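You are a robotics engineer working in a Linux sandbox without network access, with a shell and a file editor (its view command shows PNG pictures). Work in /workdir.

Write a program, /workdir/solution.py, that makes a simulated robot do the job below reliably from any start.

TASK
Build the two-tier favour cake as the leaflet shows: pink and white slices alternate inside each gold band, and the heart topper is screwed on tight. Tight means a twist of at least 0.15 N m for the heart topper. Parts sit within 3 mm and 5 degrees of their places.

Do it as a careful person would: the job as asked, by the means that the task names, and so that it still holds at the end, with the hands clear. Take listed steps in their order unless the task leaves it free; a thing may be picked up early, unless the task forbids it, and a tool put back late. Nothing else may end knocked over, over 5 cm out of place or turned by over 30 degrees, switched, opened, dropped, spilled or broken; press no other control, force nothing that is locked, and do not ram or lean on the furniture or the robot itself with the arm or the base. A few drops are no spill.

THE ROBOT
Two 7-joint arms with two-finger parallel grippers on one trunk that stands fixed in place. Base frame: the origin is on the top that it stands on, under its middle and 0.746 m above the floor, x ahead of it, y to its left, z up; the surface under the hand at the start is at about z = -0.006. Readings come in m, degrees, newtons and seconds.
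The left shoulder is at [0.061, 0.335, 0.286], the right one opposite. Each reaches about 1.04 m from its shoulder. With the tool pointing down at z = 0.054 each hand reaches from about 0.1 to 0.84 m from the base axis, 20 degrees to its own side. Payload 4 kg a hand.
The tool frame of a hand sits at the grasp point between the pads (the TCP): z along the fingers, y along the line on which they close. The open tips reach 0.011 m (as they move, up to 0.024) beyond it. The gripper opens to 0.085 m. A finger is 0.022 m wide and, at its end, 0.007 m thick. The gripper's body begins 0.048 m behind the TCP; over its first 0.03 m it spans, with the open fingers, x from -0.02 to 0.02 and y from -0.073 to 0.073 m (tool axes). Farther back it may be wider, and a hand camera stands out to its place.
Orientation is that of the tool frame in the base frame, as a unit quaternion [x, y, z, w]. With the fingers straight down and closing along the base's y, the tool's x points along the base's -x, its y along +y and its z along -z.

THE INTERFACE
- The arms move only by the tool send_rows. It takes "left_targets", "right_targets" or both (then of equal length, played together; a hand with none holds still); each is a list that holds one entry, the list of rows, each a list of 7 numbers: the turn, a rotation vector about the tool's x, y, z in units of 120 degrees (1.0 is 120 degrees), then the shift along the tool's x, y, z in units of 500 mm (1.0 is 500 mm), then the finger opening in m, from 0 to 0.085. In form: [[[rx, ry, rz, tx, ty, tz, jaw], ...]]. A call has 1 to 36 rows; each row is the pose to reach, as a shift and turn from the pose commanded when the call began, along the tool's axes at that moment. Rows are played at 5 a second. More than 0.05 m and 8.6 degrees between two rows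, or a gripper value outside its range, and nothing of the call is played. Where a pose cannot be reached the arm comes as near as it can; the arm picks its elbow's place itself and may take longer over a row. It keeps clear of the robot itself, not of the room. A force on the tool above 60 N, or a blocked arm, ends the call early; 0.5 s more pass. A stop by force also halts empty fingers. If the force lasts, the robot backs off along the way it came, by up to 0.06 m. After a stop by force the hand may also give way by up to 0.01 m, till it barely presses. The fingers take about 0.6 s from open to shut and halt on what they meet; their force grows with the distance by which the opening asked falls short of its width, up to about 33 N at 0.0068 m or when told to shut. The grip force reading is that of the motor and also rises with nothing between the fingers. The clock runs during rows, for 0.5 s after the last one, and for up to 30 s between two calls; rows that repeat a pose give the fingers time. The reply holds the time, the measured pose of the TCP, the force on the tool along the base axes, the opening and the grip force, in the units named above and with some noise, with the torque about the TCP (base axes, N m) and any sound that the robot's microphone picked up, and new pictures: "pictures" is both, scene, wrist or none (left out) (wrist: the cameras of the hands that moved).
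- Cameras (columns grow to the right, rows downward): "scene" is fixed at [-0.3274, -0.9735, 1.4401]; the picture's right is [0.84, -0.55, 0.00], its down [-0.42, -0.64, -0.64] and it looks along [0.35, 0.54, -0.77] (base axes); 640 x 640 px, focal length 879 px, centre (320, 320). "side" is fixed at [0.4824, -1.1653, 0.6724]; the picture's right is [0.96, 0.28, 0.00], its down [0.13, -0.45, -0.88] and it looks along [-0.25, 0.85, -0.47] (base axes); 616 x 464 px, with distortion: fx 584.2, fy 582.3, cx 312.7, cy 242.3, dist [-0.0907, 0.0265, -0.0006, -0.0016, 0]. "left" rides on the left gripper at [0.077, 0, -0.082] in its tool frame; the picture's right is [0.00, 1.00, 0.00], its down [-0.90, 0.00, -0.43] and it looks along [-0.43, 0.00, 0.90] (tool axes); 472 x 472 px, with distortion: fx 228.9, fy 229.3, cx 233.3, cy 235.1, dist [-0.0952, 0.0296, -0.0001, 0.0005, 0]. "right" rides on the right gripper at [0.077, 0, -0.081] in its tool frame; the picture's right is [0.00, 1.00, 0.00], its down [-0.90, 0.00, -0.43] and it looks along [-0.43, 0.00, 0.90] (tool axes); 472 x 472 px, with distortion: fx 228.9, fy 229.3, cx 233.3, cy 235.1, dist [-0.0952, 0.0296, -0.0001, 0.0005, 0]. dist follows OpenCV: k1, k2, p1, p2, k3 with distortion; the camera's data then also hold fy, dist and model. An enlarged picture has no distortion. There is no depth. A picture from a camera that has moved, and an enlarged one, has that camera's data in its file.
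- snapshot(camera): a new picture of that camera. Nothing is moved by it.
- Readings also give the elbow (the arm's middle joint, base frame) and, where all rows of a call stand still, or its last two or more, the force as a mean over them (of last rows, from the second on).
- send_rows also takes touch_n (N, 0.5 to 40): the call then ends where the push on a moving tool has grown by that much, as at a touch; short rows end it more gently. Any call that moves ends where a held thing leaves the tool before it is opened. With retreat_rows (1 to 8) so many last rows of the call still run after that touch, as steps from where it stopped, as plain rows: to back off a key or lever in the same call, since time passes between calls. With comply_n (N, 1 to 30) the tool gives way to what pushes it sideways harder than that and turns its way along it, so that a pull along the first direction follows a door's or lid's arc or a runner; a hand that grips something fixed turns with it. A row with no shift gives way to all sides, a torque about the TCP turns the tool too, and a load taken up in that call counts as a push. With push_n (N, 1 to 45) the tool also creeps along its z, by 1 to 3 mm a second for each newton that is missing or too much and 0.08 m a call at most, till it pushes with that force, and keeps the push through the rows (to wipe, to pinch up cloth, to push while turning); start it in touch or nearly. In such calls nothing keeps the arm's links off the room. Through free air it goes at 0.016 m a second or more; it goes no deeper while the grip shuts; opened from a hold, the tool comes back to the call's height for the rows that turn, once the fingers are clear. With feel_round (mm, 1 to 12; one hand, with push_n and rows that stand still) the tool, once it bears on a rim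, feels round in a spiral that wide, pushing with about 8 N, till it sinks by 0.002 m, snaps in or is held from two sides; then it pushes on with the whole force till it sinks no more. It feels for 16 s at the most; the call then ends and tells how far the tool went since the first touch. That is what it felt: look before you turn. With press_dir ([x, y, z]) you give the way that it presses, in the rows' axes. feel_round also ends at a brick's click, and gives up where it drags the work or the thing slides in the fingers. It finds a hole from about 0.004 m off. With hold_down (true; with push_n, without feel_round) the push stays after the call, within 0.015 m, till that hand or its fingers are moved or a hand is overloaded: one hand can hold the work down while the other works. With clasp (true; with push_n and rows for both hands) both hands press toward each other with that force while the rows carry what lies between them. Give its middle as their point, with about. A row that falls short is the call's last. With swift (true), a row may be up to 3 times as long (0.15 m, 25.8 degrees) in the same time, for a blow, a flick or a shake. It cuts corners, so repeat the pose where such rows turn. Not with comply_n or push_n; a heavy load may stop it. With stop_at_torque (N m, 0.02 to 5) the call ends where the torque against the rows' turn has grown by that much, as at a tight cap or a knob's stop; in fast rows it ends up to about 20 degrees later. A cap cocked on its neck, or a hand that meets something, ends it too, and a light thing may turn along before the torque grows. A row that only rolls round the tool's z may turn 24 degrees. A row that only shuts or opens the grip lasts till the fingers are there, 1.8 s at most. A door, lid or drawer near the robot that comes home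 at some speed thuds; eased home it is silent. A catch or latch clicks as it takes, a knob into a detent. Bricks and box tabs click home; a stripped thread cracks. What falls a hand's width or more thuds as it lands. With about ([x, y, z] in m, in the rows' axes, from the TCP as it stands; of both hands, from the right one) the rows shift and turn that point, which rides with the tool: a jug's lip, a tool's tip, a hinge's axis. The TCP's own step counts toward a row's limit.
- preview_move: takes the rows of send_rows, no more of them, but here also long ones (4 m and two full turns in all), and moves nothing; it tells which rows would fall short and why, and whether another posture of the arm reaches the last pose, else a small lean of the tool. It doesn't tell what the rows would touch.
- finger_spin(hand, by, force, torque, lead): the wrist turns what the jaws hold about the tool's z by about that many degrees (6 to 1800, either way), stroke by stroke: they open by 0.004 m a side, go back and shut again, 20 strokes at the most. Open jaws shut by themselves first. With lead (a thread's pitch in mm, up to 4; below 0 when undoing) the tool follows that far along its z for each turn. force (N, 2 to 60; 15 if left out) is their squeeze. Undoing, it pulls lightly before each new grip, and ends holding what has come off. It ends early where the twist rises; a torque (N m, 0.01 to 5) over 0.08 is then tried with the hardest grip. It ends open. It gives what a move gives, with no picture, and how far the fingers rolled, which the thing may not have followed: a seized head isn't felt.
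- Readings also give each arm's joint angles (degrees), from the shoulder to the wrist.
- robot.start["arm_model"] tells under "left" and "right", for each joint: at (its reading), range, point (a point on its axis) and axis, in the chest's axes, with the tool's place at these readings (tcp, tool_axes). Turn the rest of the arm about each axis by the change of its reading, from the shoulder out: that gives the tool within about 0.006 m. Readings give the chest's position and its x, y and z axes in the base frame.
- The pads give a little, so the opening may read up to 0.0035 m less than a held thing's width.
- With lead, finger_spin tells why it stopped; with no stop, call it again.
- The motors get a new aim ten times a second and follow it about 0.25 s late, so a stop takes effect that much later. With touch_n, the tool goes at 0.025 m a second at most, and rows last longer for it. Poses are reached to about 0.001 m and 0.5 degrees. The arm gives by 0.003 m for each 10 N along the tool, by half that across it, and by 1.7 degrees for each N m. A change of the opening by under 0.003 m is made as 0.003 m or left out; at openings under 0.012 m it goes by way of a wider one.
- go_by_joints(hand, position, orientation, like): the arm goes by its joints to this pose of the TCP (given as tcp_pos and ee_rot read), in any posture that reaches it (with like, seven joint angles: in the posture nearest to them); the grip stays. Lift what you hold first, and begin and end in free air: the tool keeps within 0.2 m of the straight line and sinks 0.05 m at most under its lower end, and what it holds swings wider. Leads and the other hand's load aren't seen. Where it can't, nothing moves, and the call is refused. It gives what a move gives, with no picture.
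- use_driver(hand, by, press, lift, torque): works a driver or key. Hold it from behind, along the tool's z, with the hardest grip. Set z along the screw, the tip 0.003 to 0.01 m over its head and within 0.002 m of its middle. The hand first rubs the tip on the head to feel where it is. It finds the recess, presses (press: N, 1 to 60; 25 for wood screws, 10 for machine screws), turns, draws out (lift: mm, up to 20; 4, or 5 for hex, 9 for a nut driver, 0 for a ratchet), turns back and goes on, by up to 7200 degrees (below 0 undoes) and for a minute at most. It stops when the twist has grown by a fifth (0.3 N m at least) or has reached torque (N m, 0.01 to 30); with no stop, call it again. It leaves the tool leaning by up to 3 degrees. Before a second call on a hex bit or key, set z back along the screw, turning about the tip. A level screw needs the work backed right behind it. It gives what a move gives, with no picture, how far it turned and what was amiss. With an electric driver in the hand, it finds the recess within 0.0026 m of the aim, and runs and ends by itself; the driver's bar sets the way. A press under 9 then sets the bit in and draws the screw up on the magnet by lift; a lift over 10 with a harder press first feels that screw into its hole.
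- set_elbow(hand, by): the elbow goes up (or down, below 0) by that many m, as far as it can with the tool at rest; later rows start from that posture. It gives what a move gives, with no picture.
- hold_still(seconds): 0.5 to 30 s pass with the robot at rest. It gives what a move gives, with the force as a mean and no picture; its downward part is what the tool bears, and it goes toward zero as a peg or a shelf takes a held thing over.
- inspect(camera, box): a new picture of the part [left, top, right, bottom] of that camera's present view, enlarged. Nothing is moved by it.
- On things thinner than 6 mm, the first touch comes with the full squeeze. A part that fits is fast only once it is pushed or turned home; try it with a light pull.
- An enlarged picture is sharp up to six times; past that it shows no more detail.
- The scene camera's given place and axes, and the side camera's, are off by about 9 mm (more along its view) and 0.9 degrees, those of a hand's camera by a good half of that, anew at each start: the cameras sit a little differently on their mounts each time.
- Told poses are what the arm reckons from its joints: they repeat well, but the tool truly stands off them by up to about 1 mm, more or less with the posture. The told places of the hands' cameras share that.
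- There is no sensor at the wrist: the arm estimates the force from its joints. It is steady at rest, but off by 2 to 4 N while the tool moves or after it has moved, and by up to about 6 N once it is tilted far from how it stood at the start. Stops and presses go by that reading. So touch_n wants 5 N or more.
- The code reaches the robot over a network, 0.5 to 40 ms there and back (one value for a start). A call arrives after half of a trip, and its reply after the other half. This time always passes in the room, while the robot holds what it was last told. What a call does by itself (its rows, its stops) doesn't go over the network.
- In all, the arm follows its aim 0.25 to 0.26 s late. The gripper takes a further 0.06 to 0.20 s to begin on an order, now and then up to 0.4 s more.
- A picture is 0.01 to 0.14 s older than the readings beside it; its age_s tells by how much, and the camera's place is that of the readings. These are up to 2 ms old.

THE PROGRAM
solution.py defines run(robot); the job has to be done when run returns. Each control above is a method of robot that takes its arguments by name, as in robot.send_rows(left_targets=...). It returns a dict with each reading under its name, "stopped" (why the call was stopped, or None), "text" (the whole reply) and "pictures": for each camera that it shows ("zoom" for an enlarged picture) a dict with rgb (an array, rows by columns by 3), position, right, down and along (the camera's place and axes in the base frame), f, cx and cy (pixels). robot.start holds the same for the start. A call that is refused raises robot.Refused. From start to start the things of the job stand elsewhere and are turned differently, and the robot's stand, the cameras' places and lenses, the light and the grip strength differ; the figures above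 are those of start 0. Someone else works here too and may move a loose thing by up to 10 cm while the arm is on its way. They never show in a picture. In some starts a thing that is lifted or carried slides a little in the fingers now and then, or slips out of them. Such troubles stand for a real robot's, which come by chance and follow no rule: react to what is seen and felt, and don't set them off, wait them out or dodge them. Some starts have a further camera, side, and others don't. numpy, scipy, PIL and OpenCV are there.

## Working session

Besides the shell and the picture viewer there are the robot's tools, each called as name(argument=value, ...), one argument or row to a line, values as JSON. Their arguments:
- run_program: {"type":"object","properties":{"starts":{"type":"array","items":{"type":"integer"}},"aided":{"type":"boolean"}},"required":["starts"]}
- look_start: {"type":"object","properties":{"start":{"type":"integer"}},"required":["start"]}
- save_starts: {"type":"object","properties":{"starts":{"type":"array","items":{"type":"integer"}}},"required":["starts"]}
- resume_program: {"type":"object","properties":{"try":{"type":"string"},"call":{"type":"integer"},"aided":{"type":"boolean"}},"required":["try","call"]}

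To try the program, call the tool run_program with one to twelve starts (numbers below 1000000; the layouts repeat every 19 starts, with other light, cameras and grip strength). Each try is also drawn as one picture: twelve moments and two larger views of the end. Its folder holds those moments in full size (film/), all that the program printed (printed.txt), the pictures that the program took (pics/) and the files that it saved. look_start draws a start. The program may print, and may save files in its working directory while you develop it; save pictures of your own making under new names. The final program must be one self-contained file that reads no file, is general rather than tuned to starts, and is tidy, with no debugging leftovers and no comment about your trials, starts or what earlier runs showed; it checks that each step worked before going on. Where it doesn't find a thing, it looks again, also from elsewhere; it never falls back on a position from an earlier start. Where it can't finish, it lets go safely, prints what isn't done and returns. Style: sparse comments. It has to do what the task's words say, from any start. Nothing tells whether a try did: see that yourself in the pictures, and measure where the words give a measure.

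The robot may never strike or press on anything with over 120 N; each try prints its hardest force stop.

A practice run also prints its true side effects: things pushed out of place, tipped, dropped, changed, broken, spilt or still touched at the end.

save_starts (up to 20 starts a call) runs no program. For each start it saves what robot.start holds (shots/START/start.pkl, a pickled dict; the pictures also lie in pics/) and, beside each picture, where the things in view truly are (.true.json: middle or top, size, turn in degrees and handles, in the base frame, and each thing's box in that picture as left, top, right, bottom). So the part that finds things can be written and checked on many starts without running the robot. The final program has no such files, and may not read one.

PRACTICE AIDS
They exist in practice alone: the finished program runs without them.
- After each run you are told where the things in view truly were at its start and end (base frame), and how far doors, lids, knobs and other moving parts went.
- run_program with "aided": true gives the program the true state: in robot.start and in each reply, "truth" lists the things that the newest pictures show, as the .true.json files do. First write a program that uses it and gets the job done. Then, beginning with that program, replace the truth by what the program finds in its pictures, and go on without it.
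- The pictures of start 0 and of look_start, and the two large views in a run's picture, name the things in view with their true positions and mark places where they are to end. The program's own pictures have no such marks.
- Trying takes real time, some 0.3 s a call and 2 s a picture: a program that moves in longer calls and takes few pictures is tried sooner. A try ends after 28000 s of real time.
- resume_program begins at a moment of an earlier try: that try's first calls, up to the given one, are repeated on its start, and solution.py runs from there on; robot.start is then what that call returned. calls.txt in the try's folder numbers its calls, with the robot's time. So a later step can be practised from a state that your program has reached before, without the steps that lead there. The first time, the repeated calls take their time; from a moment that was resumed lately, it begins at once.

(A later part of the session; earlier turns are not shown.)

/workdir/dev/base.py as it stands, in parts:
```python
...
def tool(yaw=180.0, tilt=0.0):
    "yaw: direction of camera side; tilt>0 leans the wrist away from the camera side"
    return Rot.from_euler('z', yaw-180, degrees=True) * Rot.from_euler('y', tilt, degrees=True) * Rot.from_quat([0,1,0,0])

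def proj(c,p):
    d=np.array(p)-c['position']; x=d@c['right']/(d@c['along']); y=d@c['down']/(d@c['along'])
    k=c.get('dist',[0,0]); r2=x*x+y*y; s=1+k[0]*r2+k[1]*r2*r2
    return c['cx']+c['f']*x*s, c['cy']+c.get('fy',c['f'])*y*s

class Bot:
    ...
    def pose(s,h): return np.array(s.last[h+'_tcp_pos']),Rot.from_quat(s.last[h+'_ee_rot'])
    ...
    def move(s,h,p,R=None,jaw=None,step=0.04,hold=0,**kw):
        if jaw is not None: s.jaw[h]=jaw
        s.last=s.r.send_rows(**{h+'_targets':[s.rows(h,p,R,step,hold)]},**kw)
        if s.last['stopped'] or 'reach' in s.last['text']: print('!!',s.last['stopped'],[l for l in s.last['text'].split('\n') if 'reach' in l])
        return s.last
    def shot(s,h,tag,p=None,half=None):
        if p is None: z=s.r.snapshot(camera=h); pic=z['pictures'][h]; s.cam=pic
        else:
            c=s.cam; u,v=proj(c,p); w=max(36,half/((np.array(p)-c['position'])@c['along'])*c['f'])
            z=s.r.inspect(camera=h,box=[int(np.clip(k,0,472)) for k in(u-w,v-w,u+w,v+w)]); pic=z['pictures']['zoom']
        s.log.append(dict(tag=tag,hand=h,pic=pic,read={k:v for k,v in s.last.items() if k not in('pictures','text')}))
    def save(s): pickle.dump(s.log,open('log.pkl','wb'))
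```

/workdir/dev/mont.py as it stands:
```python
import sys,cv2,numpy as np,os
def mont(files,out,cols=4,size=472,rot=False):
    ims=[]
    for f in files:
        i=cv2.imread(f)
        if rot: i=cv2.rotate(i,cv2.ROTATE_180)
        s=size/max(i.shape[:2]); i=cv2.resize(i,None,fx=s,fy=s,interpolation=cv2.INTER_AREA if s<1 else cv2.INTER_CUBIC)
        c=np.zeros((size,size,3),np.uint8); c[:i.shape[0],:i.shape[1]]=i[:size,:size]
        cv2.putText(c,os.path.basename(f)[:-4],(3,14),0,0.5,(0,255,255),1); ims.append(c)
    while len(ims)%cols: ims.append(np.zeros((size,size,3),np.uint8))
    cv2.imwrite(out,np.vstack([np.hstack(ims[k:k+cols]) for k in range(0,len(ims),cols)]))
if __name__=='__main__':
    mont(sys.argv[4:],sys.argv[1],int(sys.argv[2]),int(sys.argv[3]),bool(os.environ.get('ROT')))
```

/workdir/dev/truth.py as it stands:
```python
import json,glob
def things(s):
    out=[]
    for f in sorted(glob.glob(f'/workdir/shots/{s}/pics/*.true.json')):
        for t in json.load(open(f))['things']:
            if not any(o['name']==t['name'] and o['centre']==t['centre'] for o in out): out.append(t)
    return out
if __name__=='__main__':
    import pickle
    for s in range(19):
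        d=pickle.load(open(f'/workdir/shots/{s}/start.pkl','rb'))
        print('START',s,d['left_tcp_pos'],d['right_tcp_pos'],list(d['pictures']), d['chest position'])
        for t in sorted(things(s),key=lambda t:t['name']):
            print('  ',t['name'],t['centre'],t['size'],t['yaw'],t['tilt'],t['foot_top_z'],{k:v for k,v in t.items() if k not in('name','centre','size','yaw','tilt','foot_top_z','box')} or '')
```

View /workdir/dev/v.png

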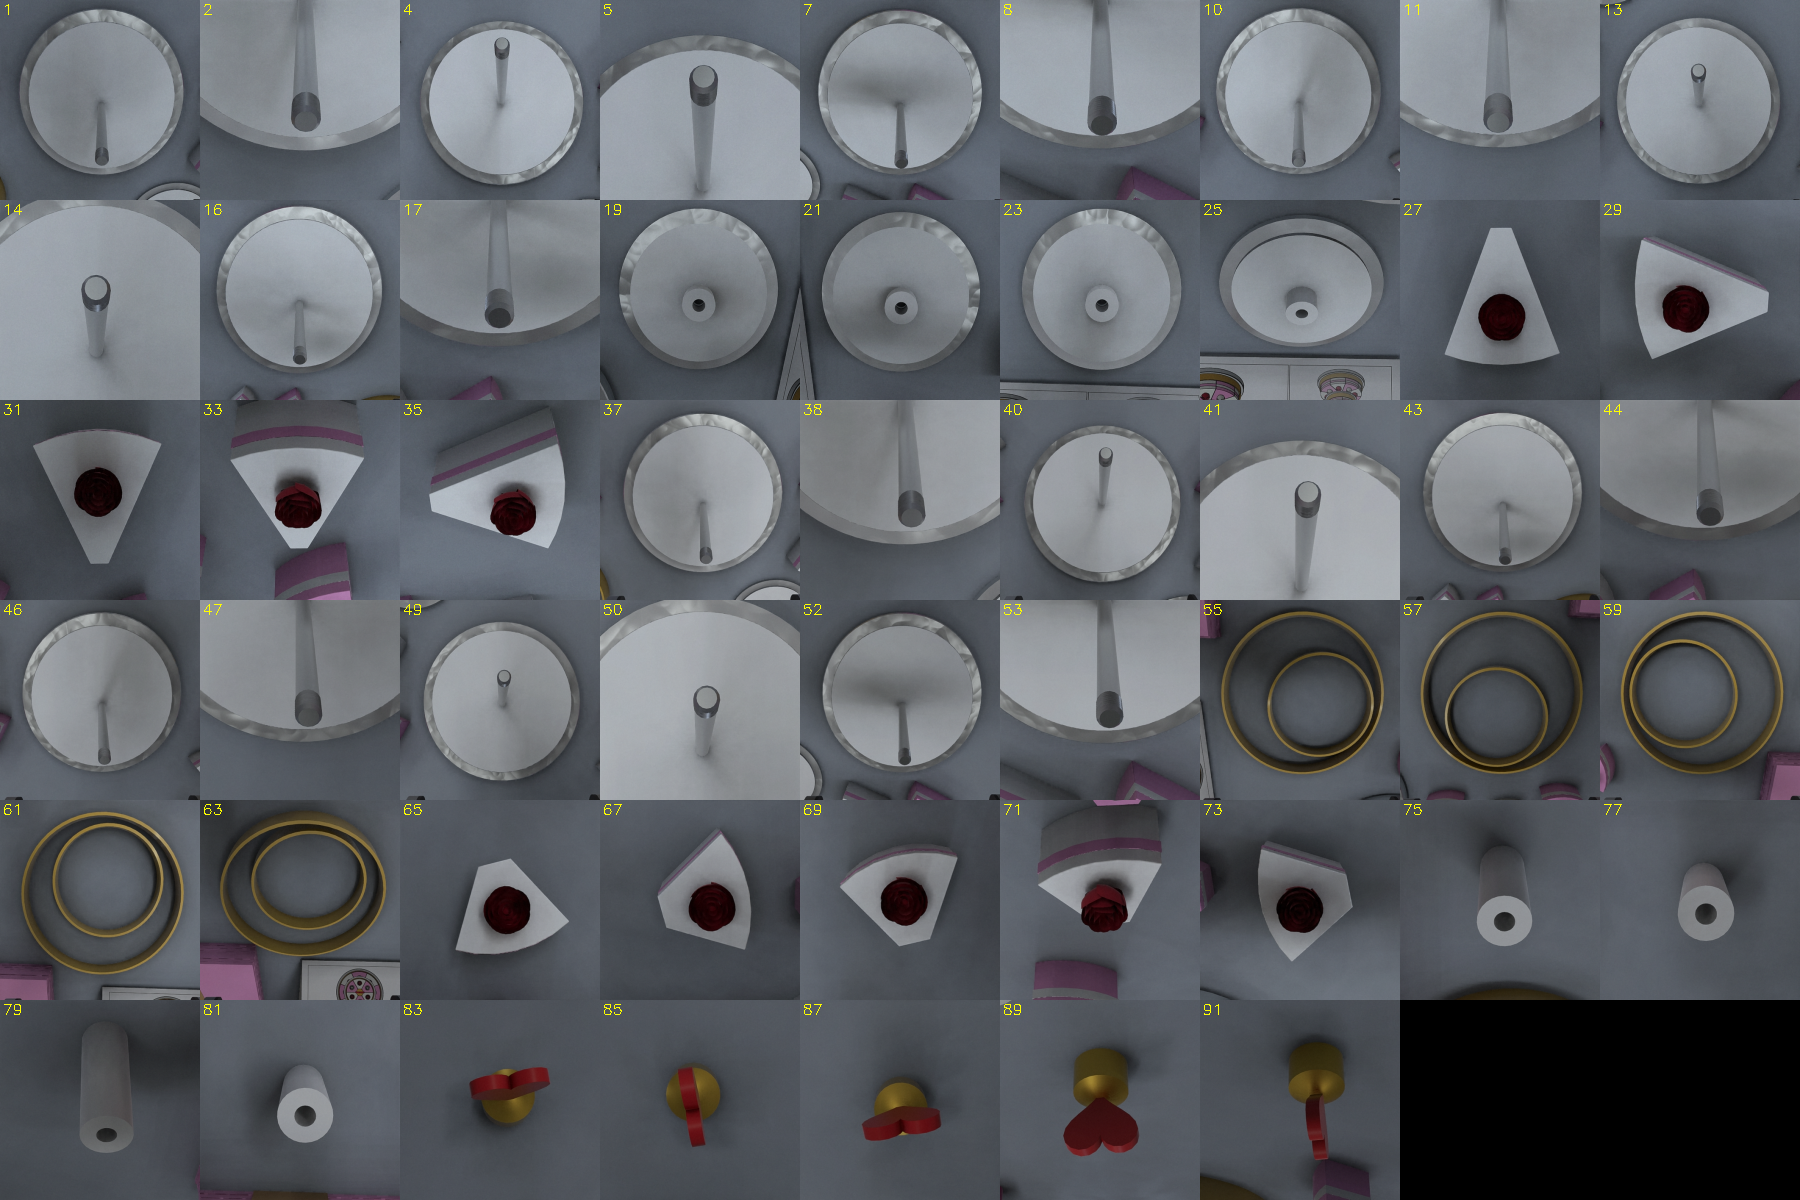

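```bash
cd /workdir; cat > dev/geo.py <<'E'
import numpy as np, cv2, pickle
from scipy.spatial.transform import Rotation as Rot
class View:
    def __init__(s,pic):
        s.rgb=pic['rgb']; s.img=np.log(cv2.GaussianBlur(pic['rgb'].astype(np.float32),(0,0),0.8)+12)
        s.R0=Rot.from_matrix(np.array([pic['right'],pic['down'],pic['along']]).T).as_matrix(); s.p0=np.array(pic['position'])
        s.f=np.array([pic['f'],pic.get('fy',pic['f'])]); s.c=np.array([pic['cx'],pic['cy']]); s.k=pic.get('dist',np.zeros(5)); s.aim(np.zeros(6))
    def aim(s,eye,shift=np.zeros(3)):
        s.R=s.R0@Rot.from_rotvec(eye[3:]).as_matrix(); s.p=s.p0+s.R0@eye[:3]+shift
    def project(s,P):
        q=(P-s.p)@s.R; x=q[:,0]/q[:,2]; y=q[:,1]/q[:,2]; r=x*x+y*y; k=s.k; g=1+k[0]*r+k[1]*r*r
        return np.stack([x*g+2*k[2]*x*y+k[3]*(r+2*x*x),y*g+k[2]*(r+2*y*y)+2*k[3]*x*y],1)*s.f+s.c+OFF
    def back(s,uv,z):
        d=np.c_[(np.atleast_2d(uv)-s.c-OFF)/s.f,np.ones(len(np.atleast_2d(uv)))]@s.R.T
        return s.p+d*((z-s.p[2])/d[:,2])[:,None]
    def edges(s,uv,n,reach):
        t=np.stack([-n[:,1],n[:,0]],1); o=np.arange(-reach-1.5,reach+1.6,0.5)
        prof=0
        for a in(-2,-1,0,1,2):
            q=(uv[:,None]+n[:,None]*o[None,:,None]+a*t[:,None]).astype(np.float32)
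            prof=prof+cv2.remap(s.img,q[...,0],q[...,1],cv2.INTER_LINEAR,borderMode=cv2.BORDER_REPLICATE)/5
        g=np.linalg.norm(prof[:,2:]-prof[:,:-2],axis=2); o=o[1:-1]
        pk=(g[:,1:-1]>=g[:,:-2])&(g[:,1:-1]>g[:,2:])
        sc=np.minimum(g[:,1:-1],0.15)*pk*np.exp(-(o[1:-1]/reach)**2)
        i=sc.argmax(1)+1; r=np.arange(len(uv)); a,b,c=g[r,i-1],g[r,i],g[r,i+1]
        h,w=s.img.shape[:2]; ok=(uv[:,0]>3)&(uv[:,1]>3)&(uv[:,0]<w-4)&(uv[:,1]<h-4)&(sc.max(1)>0)
        return o[i]+0.25*(a-c)/np.minimum(a-2*b+c,-1e-9),b*ok
OFF=np.array([-0.5,-0.5])
def circle(c,r,z,n=90):
    a=np.arange(n)*2*np.pi/n
    return np.stack([c[0]+r*np.cos(a),c[1]+r*np.sin(a),z+0*a],1),np.stack([-np.sin(a),np.cos(a),0*a],1)
def line(a,b,n=15):
    a=np.array(a);b=np.array(b);t=np.linspace(.06,.94,n)[:,None]
    return a+(b-a)*t,np.tile((b-a)/np.linalg.norm(b-a),(n,1))
def sil(c,r,z0,z1,v,n=15):
    d=v.p[:2]-c[:2]; a=np.arctan2(d[1],d[0]); e=np.arccos(min(1,r/np.linalg.norm(d))); out=[]
    for s in(-1,1):
        q=c[:2]+r*np.array([np.cos(a+s*e),np.sin(a+s*e)]); out.append(line([*q,z0],[*q,z1],n))
    return out
def solve(views,model,par,sig,reaches,show=None):
    "model(par,i,view) aims the view and returns a list of (P,T)"
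    names=list(sig); sizes=[np.size(par[k]) for k in names]; cut=np.cumsum([0]+sizes)
    def un(x): return {**par,**{k:(x[a:b] if np.ndim(par[k]) else x[a]) for k,a,b in zip(names,cut,cut[1:])}}
    x0=np.concatenate([np.atleast_1d(par[k]) for k in names]).astype(float); x=x0.copy()
    S=np.concatenate([np.broadcast_to(sig[k],n) for k,n in zip(names,sizes)])
    def pix(x,i,t=False):
        m=model(un(x),i,views[i]); P=np.vstack([a for a,_ in m]); T=np.vstack([b for _,b in m]); uv=views[i].project(P)
        if not t: return uv
        d=views[i].project(P+1e-4*T)-uv; d/=np.linalg.norm(d,axis=1)[:,None]
        return uv,np.stack([d[:,1],-d[:,0]],1)
    for reach in reaches:
        H=np.diag(1/S**2); g=(x0-x)/S**2; res=[];dr=[]
        for i,v in enumerate(views):
            uv,n=pix(x,i,True); d,s=v.edges(uv,n,reach)
            J=np.stack([((pix(x+1e-6*e,i)-uv)*n).sum(1)/1e-6 for e in np.eye(len(x))],1)
            w=np.clip(s/0.05,0,1)**2/(1+(d/(reach/4))**2)**2/0.5**2
            H+=J.T@(J*w[:,None]); g+=J.T@(w*d); res.append(np.round(np.median(abs(d[s>0.02])),2)); dr.append((uv,n,d,s))
        x=x+np.linalg.solve(H,g)
    if show:
        ims=[]
        for v,(uv,n,d,s) in zip(views,dr):
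            im=np.zeros((472,472,3),np.uint8); h,w=v.rgb.shape[:2]; im[:h,:w]=np.clip(v.rgb[:472,:472,::-1]*1.4,0,255)
            for p,e,q in zip(uv,d,s): cv2.circle(im,tuple(np.round(p).astype(int)),1,(0,255,0) if abs(e)<0.8 and q>0.02 else(0,0,255),-1)
            ims.append(im)
        while len(ims)%3: ims.append(ims[0]*0)
        cv2.imwrite(show,np.vstack([np.hstack(ims[k:k+3]) for k in range(0,len(ims),3)]))
    sd=np.sqrt(np.diag(np.linalg.inv(H)))
    print('res',[float(r) for r in res])
    for k,a,b in zip(names,cut,cut[1:]): print('  ',k,np.round(x[a:b]*1e3,2),'+-',np.round(sd[a:b]*1e3,2) if b-a<7 else '')
    return un(x)
E
cat > dev/g1.py <<'E'
from geo import *
L=pickle.load(open('/workdir/runs/006_start0/log.pkl','rb'))
eyes={}
for h in('left','right'):
    E=[e for e in L if e['hand']==h and e['tag'] in('board','rod')]
    B=[e for e in E if e['tag']=='board']
    def m(p,i,v):
        v.aim(p['eye']); return [circle(p['c'],0.092,p['z'])]
    par=dict(eye=np.zeros(6),c=np.array([.271,-.012]),z=0.002)
    V=[View(e['pic']) for e in B]
    def m(p,i,v):
        v.aim(p['eye']); return [circle(p['c'],p['R'],p['z']),circle(p['c'],p['Rd'],p['z']+p['h'])]
    par.update(R=0.092,Rd=0.0808,h=0.003)
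    par=solve(V,m,par,dict(eye=[.005]*3+[.01]*3,c=.003,z=.003),[18,14,10,8,6,4])
    par=solve(V,m,par,dict(eye=[.005]*3+[.01]*3,c=.003,z=.003,R=.002,Rd=.002,h=.002),[6,4,3,2,2])
    V=[View(e['pic']) for e in E]
    def m(p,i,v):
        v.aim(p['eye'],p['s'].reshape(-1,3)[i//2])
        if i%2: return sil(p['c'],p['rr'],p['top']-0.06,p['top']-0.018,v)+[circle(p['c'],p['rt'],p['top'],30)]
        return [circle(p['c'],p['R'],p['z']),circle(p['c'],p['Rd'],p['z']+p['h'])]
    par.update(rr=0.004,rt=0.003,top=0.147,s=np.zeros(18))
    par=solve(V,m,par,dict(eye=[.005]*3+[.01]*3,c=.003,z=.003,R=.002,Rd=.002,h=.002,rr=.001,rt=.001,top=.002,s=0.0001),[14,10,8,6,4,3,2,2],show=f'/workdir/dev/v_{h}.png')
    eyes[h]=par['eye']
pickle.dump(eyes,open('/workdir/dev/eyes0.pkl','wb'))
E
cd dev; time python g1.py
```

```text
res [0.57, 0.51, 0.32, 0.32, 0.27, 0.52]
   eye [ 0.59  1.08  2.71  5.63 -5.49 27.12] +- [0.34 0.25 0.07 0.87 1.36 2.43]
   c [270.77 -10.45] +- [0.01 0.01]
   z [8.31] +- [0.07]
res [0.57, 0.24, 0.16, 0.17, 0.22, 0.52]
   eye [ 0.35  2.1  -0.14  6.92 -5.64 31.37] +- [0.38 0.65 2.69 0.95 1.5  2.73]
   c [270.79 -10.43] +- [0.02 0.02]
   z [7.66] +- [0.1]
   R [93.12] +- [0.95]
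   Rd [81.63] +- [0.83]
   h [4.26] +- [0.14]
res [0.49, 0.56, 0.19, 0.1, 0.2, 0.17, 0.31, 0.44, 0.16, 1.46, 0.14, 0.27]
   eye [ 0.17  2.09 -0.07  7.04 -1.78 17.37] +- [0.05 0.53 2.4  0.16 0.22 0.58]
   c [270.73 -10.47] +- [0.04 0.04]
   z [7.98] +- [0.24]
   R [93.] +- [0.85]
   Rd [81.55] +- [0.75]
   h [4.17] +- [0.12]
   rr [3.86] +- [0.04]
   rt [3.35] +- [0.04]
   top [147.51] +- [1.3]
   s [-0.22  0.02 -0.13 -0.05 -0.22  0.15  0.03  0.04  0.01 -0.11  0.19  0.06
 -0.09  0.02 -0.16  0.44 -0.05  0.07] +- 
res [0.27, 0.44, 0.29, 0.26, 0.22, 0.39]
   eye [-3.35  0.44 -6.8  -1.03  5.42 -2.05] +- [0.34 0.25 0.07 0.83 1.34 2.38]
   c [271.12 -11.59] +- [0.01 0.01]
   z [7.31] +- [0.07]
res [0.21, 0.23, 0.18, 0.17, 0.11, 0.27]
   eye [ -3.36   1.57 -11.    -0.2    4.83  -0.11] +- [0.37 0.57 2.49 0.89 1.39 2.48]
   c [271.12 -11.55] +- [0.01 0.01]
   z [7.03] +- [0.1]
   R [93.43] +- [0.84]
   Rd [81.97] +- [0.74]
   h [4.02] +- [0.12]
res [0.17, 0.16, 0.2, 0.43, 0.14, 0.1, 0.17, 0.33, 0.14, 0.17, 0.18, 0.13]
   eye [ -2.78   2.47 -10.39   3.12   1.58   6.24] +- [0.06 0.51 2.44 0.15 0.19 0.52]
   c [271.12 -11.6 ] +- [0.04 0.04]
   z [7.05] +- [0.24]
   R [93.28] +- [0.83]
   Rd [81.77] +- [0.73]
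   h [4.18] +- [0.12]
   rr [3.85] +- [0.04]
   rt [3.15] +- [0.03]
   top [147.64] +- [1.27]
   s [ 0.06 -0.13  0.01 -0.    0.13 -0.08  0.04  0.05  0.09 -0.09  0.06  0.08
  0.02  0.   -0.05 -0.02 -0.12 -0.04] +- 
real	0m1.705s
user	0m1.672s
sys	0m0.184s
```

```bash
cd /workdir/dev; python - <<'E'
from geo import *
L=pickle.load(open('/workdir/runs/006_start0/log.pkl','rb')); eyes=pickle.load(open('eyes0.pkl','rb'))
def ortho(i,c,z,half,n=400,vert=None):
    v=View(L[i]['pic']); v.aim(eyes[L[i]['hand']])
    g=np.linspace(-half,half,n); X,Y=np.meshgrid(g,g)
    if vert is None: P=np.stack([c[0]-Y,c[1]-X,z+0*X],-1)
    else: P=np.stack([c[0]+X*vert[0],c[1]+X*vert[1],z-Y],-1)
    uv=v.project(P.reshape(-1,3)).reshape(n,n,2).astype(np.float32)
    im=np.clip(cv2.remap(v.rgb,uv[...,0],uv[...,1],cv2.INTER_LINEAR)[...,::-1]*1.6,0,255).astype(np.uint8).copy()
    for k in np.arange(-0.1,0.1,0.01):
        q=int(round((k+half)/(2*half)*(n-1)))
        if 0<=q<n: im[q,::4]=(0,255,255); im[::4,q]=(0,255,255)
    return im
T=[0.29,-0.43]
ims=[ortho(27,[.327,.267],.036,.04),ortho(31,[.327,.267],.036,.04),ortho(33,[.327,.267],.03,.04,vert=(0,1)),ortho(35,[.327,.267],.03,.04,vert=(1,0)),
 ortho(65,[.189,-.156],.028,.04),ortho(67,[.189,-.156],.028,.04),ortho(71,[.189,-.156],.03,.04,vert=(0,1)),ortho(25,[.444,.09],.0,.04,vert=(0,1)),
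 ortho(83,T,.045,.04),ortho(85,T,.045,.04),ortho(89,T,.024,.04,vert=(0,1)),ortho(91,T,.024,.04,vert=(1,0))]
cv2.imwrite('v.png',np.vstack([np.hstack(ims[k:k+4]) for k in range(0,12,4)]))
E
```

```text
(no output)
```

View /workdir/dev/v.png

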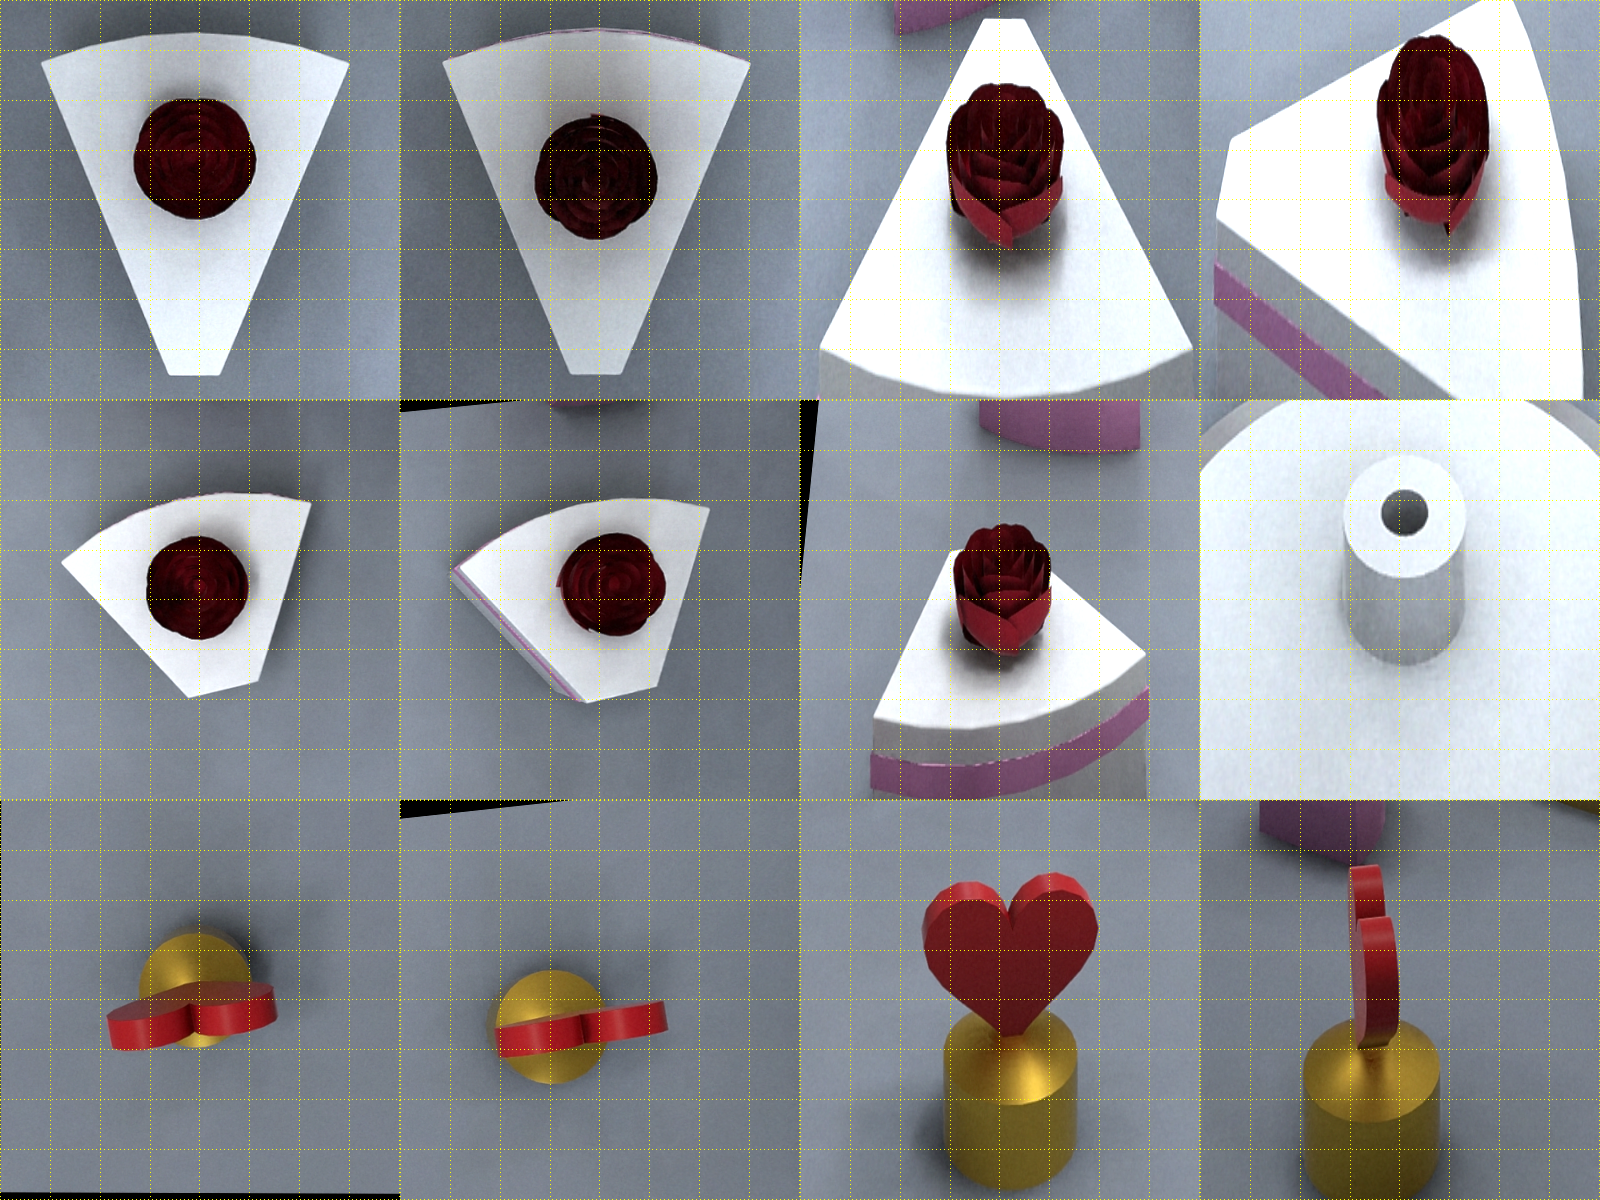

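```bash
cd /workdir/dev; cat > g2.py <<'E'
from geo import *
import sys
L=pickle.load(open('/workdir/runs/006_start0/log.pkl','rb')); eyes=pickle.load(open('eyes0.pkl','rb'))
def wedge(c,yaw,z,R,r0,wt,half,n=6):
    # c: apex. corner angle 'half'
    a=np.linspace(-half,half,n+1); poly=np.vstack([[r0,-wt],np.stack([R*np.cos(a),R*np.sin(a)],1),[r0,wt]])
    M=np.array([[np.cos(yaw),-np.sin(yaw)],[np.sin(yaw),np.cos(yaw)]]); q=poly@M.T+c
    return [line([*q[i],z],[*q[(i+1)%len(q)],z],15 if i in(0,n+1) else 4) for i in range(len(q))]
def run(h,tags,par,sig,show,reaches=[14,10,8,6,4,3,2,2,2]):
    E=[(i,e) for i,e in enumerate(L) if e['hand']==h and e['tag'] in tags]
    V=[View(e['pic']) for _,e in E]
    grp=np.cumsum([e['tag']!='rod' for _,e in E])-1
    par['s']=np.zeros(3*(grp[-1]+1))
    def m(p,i,v):
        v.aim(p['eye'],p['s'].reshape(-1,3)[grp[i]]); t=E[i][1]['tag']; z=p['z']
        if t=='rod': return sil(p['c'],p['rr'],p['top']-0.08,p['top']-0.018,v)
        if t=='board': return [circle(p['c'],0.092,z+p['hb']),circle(p['c'],p['Rd'],z+p['hd'])]+sil(p['c'],p['rr'],z+.03,z+.12,v)
        if t=='plate': return [circle(p['cp'],.062,z+p['hp']),circle(p['cp'],p['Rp'],z+p['hpd']),circle(p['cp'],.012,z+p['hh'],30),circle(p['cp'],p['rh'],z+p['hh'],20)]
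        if t=='large': return wedge(p['cl'],p['yl'],z+p['hl'],p['Rl'],p['r0l'],p['wl'],p['al'])
        if t=='small': return wedge(p['cs'],p['ys'],z+p['hs'],p['Rs'],p['r0s'],p['ws'],p['as'])
        if t=='bands': return [circle(p['c1'],p['R1o'],z+.02),circle(p['c1'],p['R1i'],z+.02),circle(p['c2'],p['R2o'],z+.018),circle(p['c2'],p['R2i'],z+.018)]
        if t=='pillar': return [circle(p['cw'],.012,z+.066,40),circle(p['cw'],p['rw'],z+.066,20)]+sil(p['cw'],.012,z,z+.066,v)
    return solve(V,m,par,sig,reaches,show=show)
base=dict(c=np.array([.271,-.011]),z=-.006,hb=.012,Rd=.0807,hd=.016,rr=.00385,top=.147,cp=np.array([.444,.0905]),hp=.005,Rp=.0527,hpd=.009,hh=.023,rh=.0046,
 cl=np.array([.327-.0465,.268]),yl=0.,hl=.04,Rl=.0795,r0l=.013,wl=.005,al=np.radians(22.2),
 cs=np.array([.189-.0325*np.cos(.227),-.1555-.0325*np.sin(.227)]),ys=.227,hs=.032,Rs=.0515,r0s=.0133,ws=.007,c1=np.array([.394,-.233]),c2=np.array([.374,-.227]),R1o=.0845,R1i=.0815,R2o=.0565,R2i=.0535,cw=np.array([.398,-.397]),rw=.0046)
base['as']=np.radians(29.5)
EY=[.005]*3+[.01]*3
p=dict(base,eye=eyes['left'])
p=run('left',['board','rod','plate','large'],p,dict(eye=EY,c=.002,hb=.002,hd=.002,cp=.002,hp=.002,hpd=.002,cl=.002,yl=.02,hl=.003),None,[16,12,10,8,6])
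p=run('left',['board','rod','plate','large'],p,dict(eye=EY,c=.002,hb=.002,hd=.002,Rd=.001,rr=.001,cp=.002,hp=.002,hpd=.002,Rp=.001,hh=.0002,rh=.001,cl=.002,yl=.02,hl=.003,Rl=.001,r0l=.001,wl=.001,al=.01,s=.0002),'v_left.png',[8,6,4,3,2,2,2])
eyes['left']=p['eye']
p=dict(base,eye=eyes['right'])
p=run('right',['board','rod','bands','small','pillar'],p,dict(eye=EY,c=.002,hb=.002,hd=.002,c1=.002,c2=.002,cs=.002,ys=.02,hs=.003,cw=.002),None,[16,12,10,8,6,4,3])
p=run('right',['board','rod','bands','small','pillar'],p,{**dict(eye=EY,c=.002,hb=.002,hd=.002,Rd=.001,rr=.001,c1=.002,c2=.002,R1o=.001,R1i=.001,R2o=.001,R2i=.001,cs=.002,ys=.02,hs=.003,Rs=.001,r0s=.001,ws=.001,cw=.002,rw=.001,s=.0002),'as':.01},'v_right.png',[6,4,3,2,2,2])
eyes['right']=p['eye']; pickle.dump(eyes,open('eyes1.pkl','wb'))
E
time python g2.py 2>&1 | grep -v '^ *[-0-9]' 
```

```text
res [0.76, 0.54, 0.68, 0.36, 0.48, 0.4, 0.39, 1.02, 0.75, 1.25, 0.5, 2.01, 0.4, 0.31, 0.66, 0.38, 0.45, 0.48, 0.4, 0.42, 1.02]
   eye [-0.32  1.28  4.93  8.76  1.73 10.39] +- [0.02 0.03 0.03 0.14 0.15 0.34]
   c [270.62 -10.59] +- [0.01 0.01]
   hb [12.04] +- [0.04]
   hd [16.14] +- [0.05]
   cp [443.24  91.16] +- [0.01 0.01]
   hp [4.88] +- [0.03]
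   hpd [7.99] +- [0.03]
   cl [280.07 267.6 ] +- [0.01 0.03]
   yl [5.72] +- [0.62]
   hl [41.99] +- [0.03]
res [0.44, 0.4, 0.35, 0.46, 0.23, 0.13, 0.24, 0.49, 0.27, 0.47, 0.13, 0.09, 0.13, 0.07, 0.1, 0.12, 0.07, 0.04, 0.11, 0.1, 0.16]
   eye [-0.15  0.92  5.18  7.63  0.94 11.41] +- [0.06 0.13 0.17 0.42 0.27 0.62]
   c [270.69 -10.55] +- [0.08 0.08]
   hb [11.69] +- [0.2]
   hd [15.94] +- [0.22]
   Rd [80.58] +- [0.04]
   rr [3.8] +- [0.01]
   cp [443.27  91.17] +- [0.11 0.1 ]
   hp [4.48] +- [0.17]
   hpd [7.46] +- [0.17]
   Rp [52.79] +- [0.01]
   hh [23.48] +- [0.16]
   rh [4.46] +- [0.02]
   cl [279.94 267.62] +- [0.42 0.1 ]
   yl [3.83] +- [0.82]
   hl [41.96] +- [0.25]
   Rl [79.5] +- [0.41]
   r0l [12.97] +- [0.4]
   wl [4.93] +- [0.03]
   al [387.7] +- [1.93]
   s [-0.52 -0.08 -0.24  0.45 -0.17 -0.01  0.06 -0.4   0.07  0.16  0.17  0.2
res [0.41, 0.98, 0.25, 0.19, 0.17, 0.21, 0.16, 0.58, 0.15, 0.35, 0.35, 0.42, 1.32, 1.05, 1.01, 1.17, 1.14, 1.91, 1.04, 1.13, 0.97, 1.16, 0.8, 0.7, 0.66, 0.65]
   eye [-2.52  0.89 -6.37  0.88  0.18 10.15] +- [0.02 0.03 0.04 0.13 0.15 0.36]
   c [271.12 -11.61] +- [0.01 0.01]
   hb [12.67] +- [0.05]
   hd [16.69] +- [0.05]
   c1 [ 394.43 -233.59] +- [0.02 0.02]
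   c2 [ 373.86 -227.31] +- [0.02 0.02]
   cs [ 157.82 -163.09] +- [0.02 0.05]
   ys [224.85] +- [1.26]
   hs [31.9] +- [0.05]
   cw [ 398.4  -397.28] +- [0.01 0.01]
res [0.18, 0.07, 0.17, 0.07, 0.12, 0.1, 0.17, 0.27, 0.12, 0.15, 0.2, 0.07, 0.09, 0.11, 0.09, 0.08, 0.1, 0.1, 0.1, 0.08, 0.11, 0.11, 0.08, 0.1, 0.11, 0.09]
   eye [-2.51  0.3  -4.66  0.19  0.84  8.12] +- [0.05 0.1  0.13 0.35 0.2  0.47]
   c [271.08 -11.6 ] +- [0.08 0.08]
   hb [10.93] +- [0.16]
   hd [15.12] +- [0.18]
   Rd [80.63] +- [0.03]
   rr [3.8] +- [0.01]
   c1 [ 393.9  -232.66] +- [0.09 0.09]
   c2 [ 374.6  -227.02] +- [0.09 0.09]
   R1o [84.55] +- [0.06]
   R1i [81.76] +- [0.05]
   R2o [56.64] +- [0.04]
   R2i [53.78] +- [0.04]
   cs [ 157.69 -163.4 ] +- [0.25 0.11]
   ys [230.53] +- [0.79]
   hs [31.4] +- [0.27]
   Rs [51.65] +- [0.22]
   r0s [13.08] +- [0.22]
   ws [7.09] +- [0.03]
   cw [ 398.41 -397.29] +- [0.1  0.11]
   rw [4.54] +- [0.01]
   s [-0.36 -0.27 -0.04  0.42  0.02 -0.03 -0.14  0.47  0.09  0.3   0.18  0.07
   as [515.93] +- [2.14]
real	0m6.519s
user	0m9.522s
sys	0m0.196s
```

```bash
cd /workdir; cat dev/base.py > solution.py; cat >> solution.py <<'E'

SH={'left':np.array([0.06,0.33]),'right':np.array([0.06,-0.33])}
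def run(robot):
    b=Bot(robot); now={}
    def az(h,p): d=np.array(p[:2])-SH[h]; return np.degrees(np.arctan2(d[1],d[0]))
    for h in SH:
        g=az(h,b.pose(h)[0])+(-1 if h=='left' else 1)*robot.start[h+'_joint angles'][6]
        now[h]=180+360*np.round((g-180)/360)
    def go(h,p,yaw,tilt):
        p0=b.pose(h)[0]; y0=now[h]; n=int(np.ceil(max(abs(yaw-y0),1)/100))
        for k in range(1,n+1):
            b.move(h,p0+(np.array(p)-p0)*k/n,tool(y0+(yaw-y0)*k/n,tilt if k==n else 0),hold=2*(k==n))
        now[h]=yaw; print(h,p,yaw,b.last[h+'_joint angles'],b.last[h+'_elbow'])
    go('right',[0.33,-0.6,0.30],0,0)
    for h,s in(('left',1),('right',-1)):
        for p,yaw,tilt in(([0.30,0.36,0.25],-90,0),([0.40,0.20,0.24],-170,10),([0.32,0.04,0.24],-135,-5),([0.24,0.06,0.26],0,-5),([0.28,0.30,0.26],10,0),([0.33,0.16,0.26],80,15)):
            go(h,[p[0],s*(p[1]+(0.04 if s<0 else 0)),p[2]],s*yaw,tilt); b.shot(h,'wide')
            if p[1]==0.04:
                z=robot.inspect(camera=h,box=[110,240,360,400]); b.log.append(dict(tag='tips',hand=h,pic=z['pictures']['zoom'],read=b.log[-1]['read']))
        go(h,[0.33,s*0.6,0.30],0,0)
    b.save()
E
```

```text
(no output)
```

run_program(
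  starts=[0,1],
)

```text
start 0: the program ran to its end; ended at 52 s after 32 calls; force stops 0; side effects: none; picture: runs/007_start0/film.png
truly, at the start (base frame, m): cake board middle [0.271, -0.012, 0.07], turned -93.0 degrees; long white pillar middle [0.398, -0.397, 0.027], turned -64.0 degrees; large gold band middle [0.394, -0.233, 0.004], turned -93.0 degrees; silver tier plate middle [0.444, 0.09, 0.005], turned -93.0 degrees; short pink pillar middle [0.15, -0.344, 0.012], turned -72.0 degrees; small gold band middle [0.374, -0.227, 0.003], turned -83.0 degrees; large pink cake slice middle [0.229, 0.135, 0.023], turned -99.0 degrees; large white cake slice middle [0.096, 0.223, 0.023], turned -97.0 degrees; large pink cake slice middle [0.213, 0.246, 0.023], turned -58.0 degrees; large white cake slice middle [0.321, 0.133, 0.023], turned -96.0 degrees; large pink cake slice middle [0.245, 0.369, 0.023], turned -114.0 degrees; large white cake slice middle [0.327, 0.267, 0.023], turned -90.0 degrees; large pink cake slice middle [0.446, 0.227, 0.023], turned -95.0 degrees; large white cake slice middle [0.433, 0.345, 0.023], turned -74.0 degrees; small pink cake slice middle [0.078, -0.138, 0.018], turned -102.0 degrees; small white cake slice middle [0.189, -0.156, 0.018], turned -77.0 degrees
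truly, at the end (base frame, m): cake board middle [0.271, -0.012, 0.07], turned -93.0 degrees; long white pillar middle [0.398, -0.397, 0.027], turned -64.0 degrees; large gold band middle [0.394, -0.233, 0.004], turned -93.0 degrees; silver tier plate middle [0.444, 0.09, 0.005], turned -93.0 degrees; short pink pillar middle [0.15, -0.344, 0.012], turned -72.0 degrees; small gold band middle [0.374, -0.227, 0.003], turned -83.0 degrees; large pink cake slice middle [0.229, 0.135, 0.023], turned -99.0 degrees; large white cake slice middle [0.096, 0.223, 0.023], turned -97.0 degrees; large pink cake slice middle [0.213, 0.246, 0.023], turned -58.0 degrees; large white cake slice middle [0.321, 0.133, 0.023], turned -96.0 degrees; large pink cake slice middle [0.245, 0.369, 0.023], turned -114.0 degrees; large white cake slice middle [0.327, 0.267, 0.023], turned -90.0 degrees; large pink cake slice middle [0.446, 0.227, 0.023], turned -95.0 degrees; large white cake slice middle [0.433, 0.345, 0.023], turned -74.0 degrees; small pink cake slice middle [0.078, -0.138, 0.018], turned -102.0 degrees; small white cake slice middle [0.189, -0.156, 0.018], turned -77.0 degrees
right [0.33, -0.6, 0.3] 0 [-84.8, 17.9, -52.7, 94.2, 14.6, 75.2, 29.9] [0.063, -0.4548, 0.6878]
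left [0.3, 0.36, 0.25] -90 [-14.0, -5.0, -6.0, 122.5, -0.7, 62.5, 98.4] [0.023, 0.3259, 0.7051]
left [0.4, 0.2, 0.24] -170 [0.6, 19.7, -22.1, 98.1, 2.4, 72.0, 146.8] [0.2002, 0.3341, 0.6831]
left [0.32, 0.04, 0.24] -135 [58.8, 15.1, 8.8, 102.0, 2.9, 63.5, 83.4] [0.1221, 0.238, 0.6921]
left [0.24, 0.06, 0.26] 0 [73.6, 7.8, 24.5, 108.0, -7.6, 68.8, -45.9] [0.083, 0.2748, 0.702]
left [0.28, 0.3, 0.26] 10 [58.3, -13.9, 40.6, 124.8, 9.9, 65.9, -32.5] [0.0148, 0.4161, 0.695]
left [0.33, 0.16, 0.26] 80 [64.2, 10.6, 24.0, 106.8, 9.1, 71.5, -123.6] [0.1003, 0.2598, 0.6991]
left [0.33, 0.6, 0.3] 0 [78.9, -43.5, 79.9, 97.1, 42.6, 91.8, -1.1] [0.0149, 0.612, 0.5949]
right [0.3, -0.39999999999999997, 0.25] 90 [-94.7, -9.3, -67.3, 120.2, -9.5, 63.4, 122.0] [0.057, -0.256, 0.7001]
right [0.4, -0.24000000000000002, 0.24] 170 [-35.0, 36.4, -74.5, 98.6, 27.6, 79.5, 124.2] [0.255, -0.4789, 0.628]
right [0.32, -0.08, 0.24] 135 [11.6, 16.8, -46.3, 106.1, 19.3, 64.2, 69.6] [0.1762, -0.3141, 0.6901]
right [0.24, -0.1, 0.26] 0 [21.1, 5.0, -28.4, 111.4, -1.8, 67.7, -48.7] [0.094, -0.3239, 0.7048]
right [0.28, -0.33999999999999997, 0.26] -10 [-1.9, -9.2, 1.0, 124.0, 0.1, 64.9, -7.3] [-0.0073, -0.3329, 0.7009]
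right [0.33, -0.2, 0.26] -80 [20.1, 8.4, -21.4, 109.5, 16.6, 71.7, -128.1] [0.1179, -0.3152, 0.7019]
right [0.33, -0.6, 0.3] 0 [-42.3, 11.1, 3.6, 95.7, -0.8, 73.3, 46.3] [0.116, -0.3891, 0.699]

start 1: the program ran to its end; ended at 50 s after 32 calls; force stops 0; side effects: none; picture: runs/007_start1/film.png
truly, at the start (base frame, m): cake board middle [0.291, -0.052, 0.071], turned -80.0 degrees; long white pillar middle [0.528, -0.391, 0.027], turned -106.0 degrees; large gold band middle [0.457, -0.244, 0.004], turned -79.0 degrees; silver tier plate middle [0.436, 0.099, 0.006], turned -79.0 degrees; short pink pillar middle [0.287, -0.434, 0.012], turned -54.0 degrees; small gold band middle [0.472, -0.265, 0.003], turned -78.0 degrees; large pink cake slice middle [0.13, 0.077, 0.023], turned -57.0 degrees; large white cake slice middle [0.166, 0.287, 0.023], turned -76.0 degrees; large pink cake slice middle [0.15, 0.187, 0.023], turned -83.0 degrees; large white cake slice middle [0.308, 0.112, 0.023], turned -84.0 degrees; large pink cake slice middle [0.265, 0.306, 0.023], turned -81.0 degrees; large white cake slice middle [0.285, 0.217, 0.023], turned -89.0 degrees; large pink cake slice middle [0.387, 0.21, 0.023], turned -78.0 degrees; large white cake slice middle [0.366, 0.309, 0.023], turned -67.0 degrees; small pink cake slice middle [0.121, -0.18, 0.018], turned -106.0 degrees; small white cake slice middle [0.261, -0.221, 0.018], turned -85.0 degrees
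truly, at the end (base frame, m): cake board middle [0.291, -0.052, 0.071], turned -80.0 degrees; long white pillar middle [0.528, -0.391, 0.027], turned -106.0 degrees; large gold band middle [0.457, -0.244, 0.004], turned -79.0 degrees; silver tier plate middle [0.436, 0.099, 0.006], turned -79.0 degrees; short pink pillar middle [0.287, -0.434, 0.012], turned -54.0 degrees; small gold band middle [0.472, -0.265, 0.003], turned -78.0 degrees; large pink cake slice middle [0.13, 0.077, 0.023], turned -57.0 degrees; large white cake slice middle [0.166, 0.287, 0.023], turned -76.0 degrees; large pink cake slice middle [0.15, 0.187, 0.023], turned -83.0 degrees; large white cake slice middle [0.308, 0.112, 0.023], turned -84.0 degrees; large pink cake slice middle [0.265, 0.306, 0.023], turned -81.0 degrees; large white cake slice middle [0.285, 0.217, 0.023], turned -89.0 degrees; large pink cake slice middle [0.387, 0.21, 0.023], turned -78.0 degrees; large white cake slice middle [0.366, 0.309, 0.023], turned -67.0 degrees; small pink cake slice middle [0.121, -0.18, 0.018], turned -106.0 degrees; small white cake slice middle [0.261, -0.221, 0.018], turned -85.0 degrees
right [0.33, -0.6, 0.3] 0 [-25.6, 11.0, 23.9, 96.1, -4.5, 73.7, 50.0] [0.132, -0.371, 0.6981]
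left [0.3, 0.36, 0.25] -90 [12.4, -5.9, 18.3, 123.1, 1.8, 62.4, 94.9] [0.021, 0.344, 0.7049]
left [0.4, 0.2, 0.24] -170 [22.3, 18.1, 6.8, 98.8, -6.4, 72.6, 156.8] [0.1842, 0.2849, 0.685]
left [0.32, 0.04, 0.24] -135 [82.3, 17.0, 39.3, 103.0, -6.4, 63.4, 93.7] [0.0839, 0.205, 0.6868]
left [0.24, 0.06, 0.26] 0 [109.5, 13.6, 69.9, 109.1, -16.8, 71.2, -33.2] [0.0342, 0.228, 0.693]
left [0.28, 0.3, 0.26] 10 [94.5, -29.7, 56.8, 125.0, 25.7, 73.8, -59.0] [0.0839, 0.533, 0.654]
left [0.33, 0.16, 0.26] 80 [90.6, 14.8, 58.1, 107.4, 1.5, 70.7, -113.0] [0.067, 0.217, 0.6909]
left [0.33, 0.6, 0.3] 0 [84.0, -55.9, 67.2, 97.2, 51.9, 104.4, -13.4] [0.0331, 0.6741, 0.5262]
right [0.3, -0.39999999999999997, 0.25] 90 [-10.6, -4.2, 5.7, 121.9, 0.4, 62.1, 106.3] [0.029, -0.33, 0.7049]
right [0.4, -0.24000000000000002, 0.24] 170 [2.8, 17.6, -11.2, 99.9, -0.8, 72.3, 156.5] [0.1861, -0.329, 0.6871]
right [0.32, -0.08, 0.24] 135 [62.3, 11.6, 16.8, 107.3, 2.3, 61.7, 88.2] [0.1049, -0.256, 0.6981]
right [0.24, -0.1, 0.26] 0 [69.1, 3.7, 22.9, 112.5, -5.6, 68.1, -44.2] [0.0761, -0.3049, 0.7061]
right [0.28, -0.33999999999999997, 0.26] -10 [58.5, -17.0, 47.6, 125.0, 13.4, 67.2, -27.3] [0.0042, -0.435, 0.69]
right [0.33, -0.2, 0.26] -80 [57.2, 7.0, 20.4, 110.7, 11.8, 69.9, -121.9] [0.094, -0.2882, 0.7029]
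right [0.33, -0.6, 0.3] 0 [79.4, -43.5, 80.3, 96.6, 42.7, 92.0, -0.8] [0.0178, -0.612, 0.5959]
```

```bash
cd /workdir; sed -i "s/now\[h\]=yaw; print.*/now[h]=yaw/" solution.py
```

```text
(no output)
```

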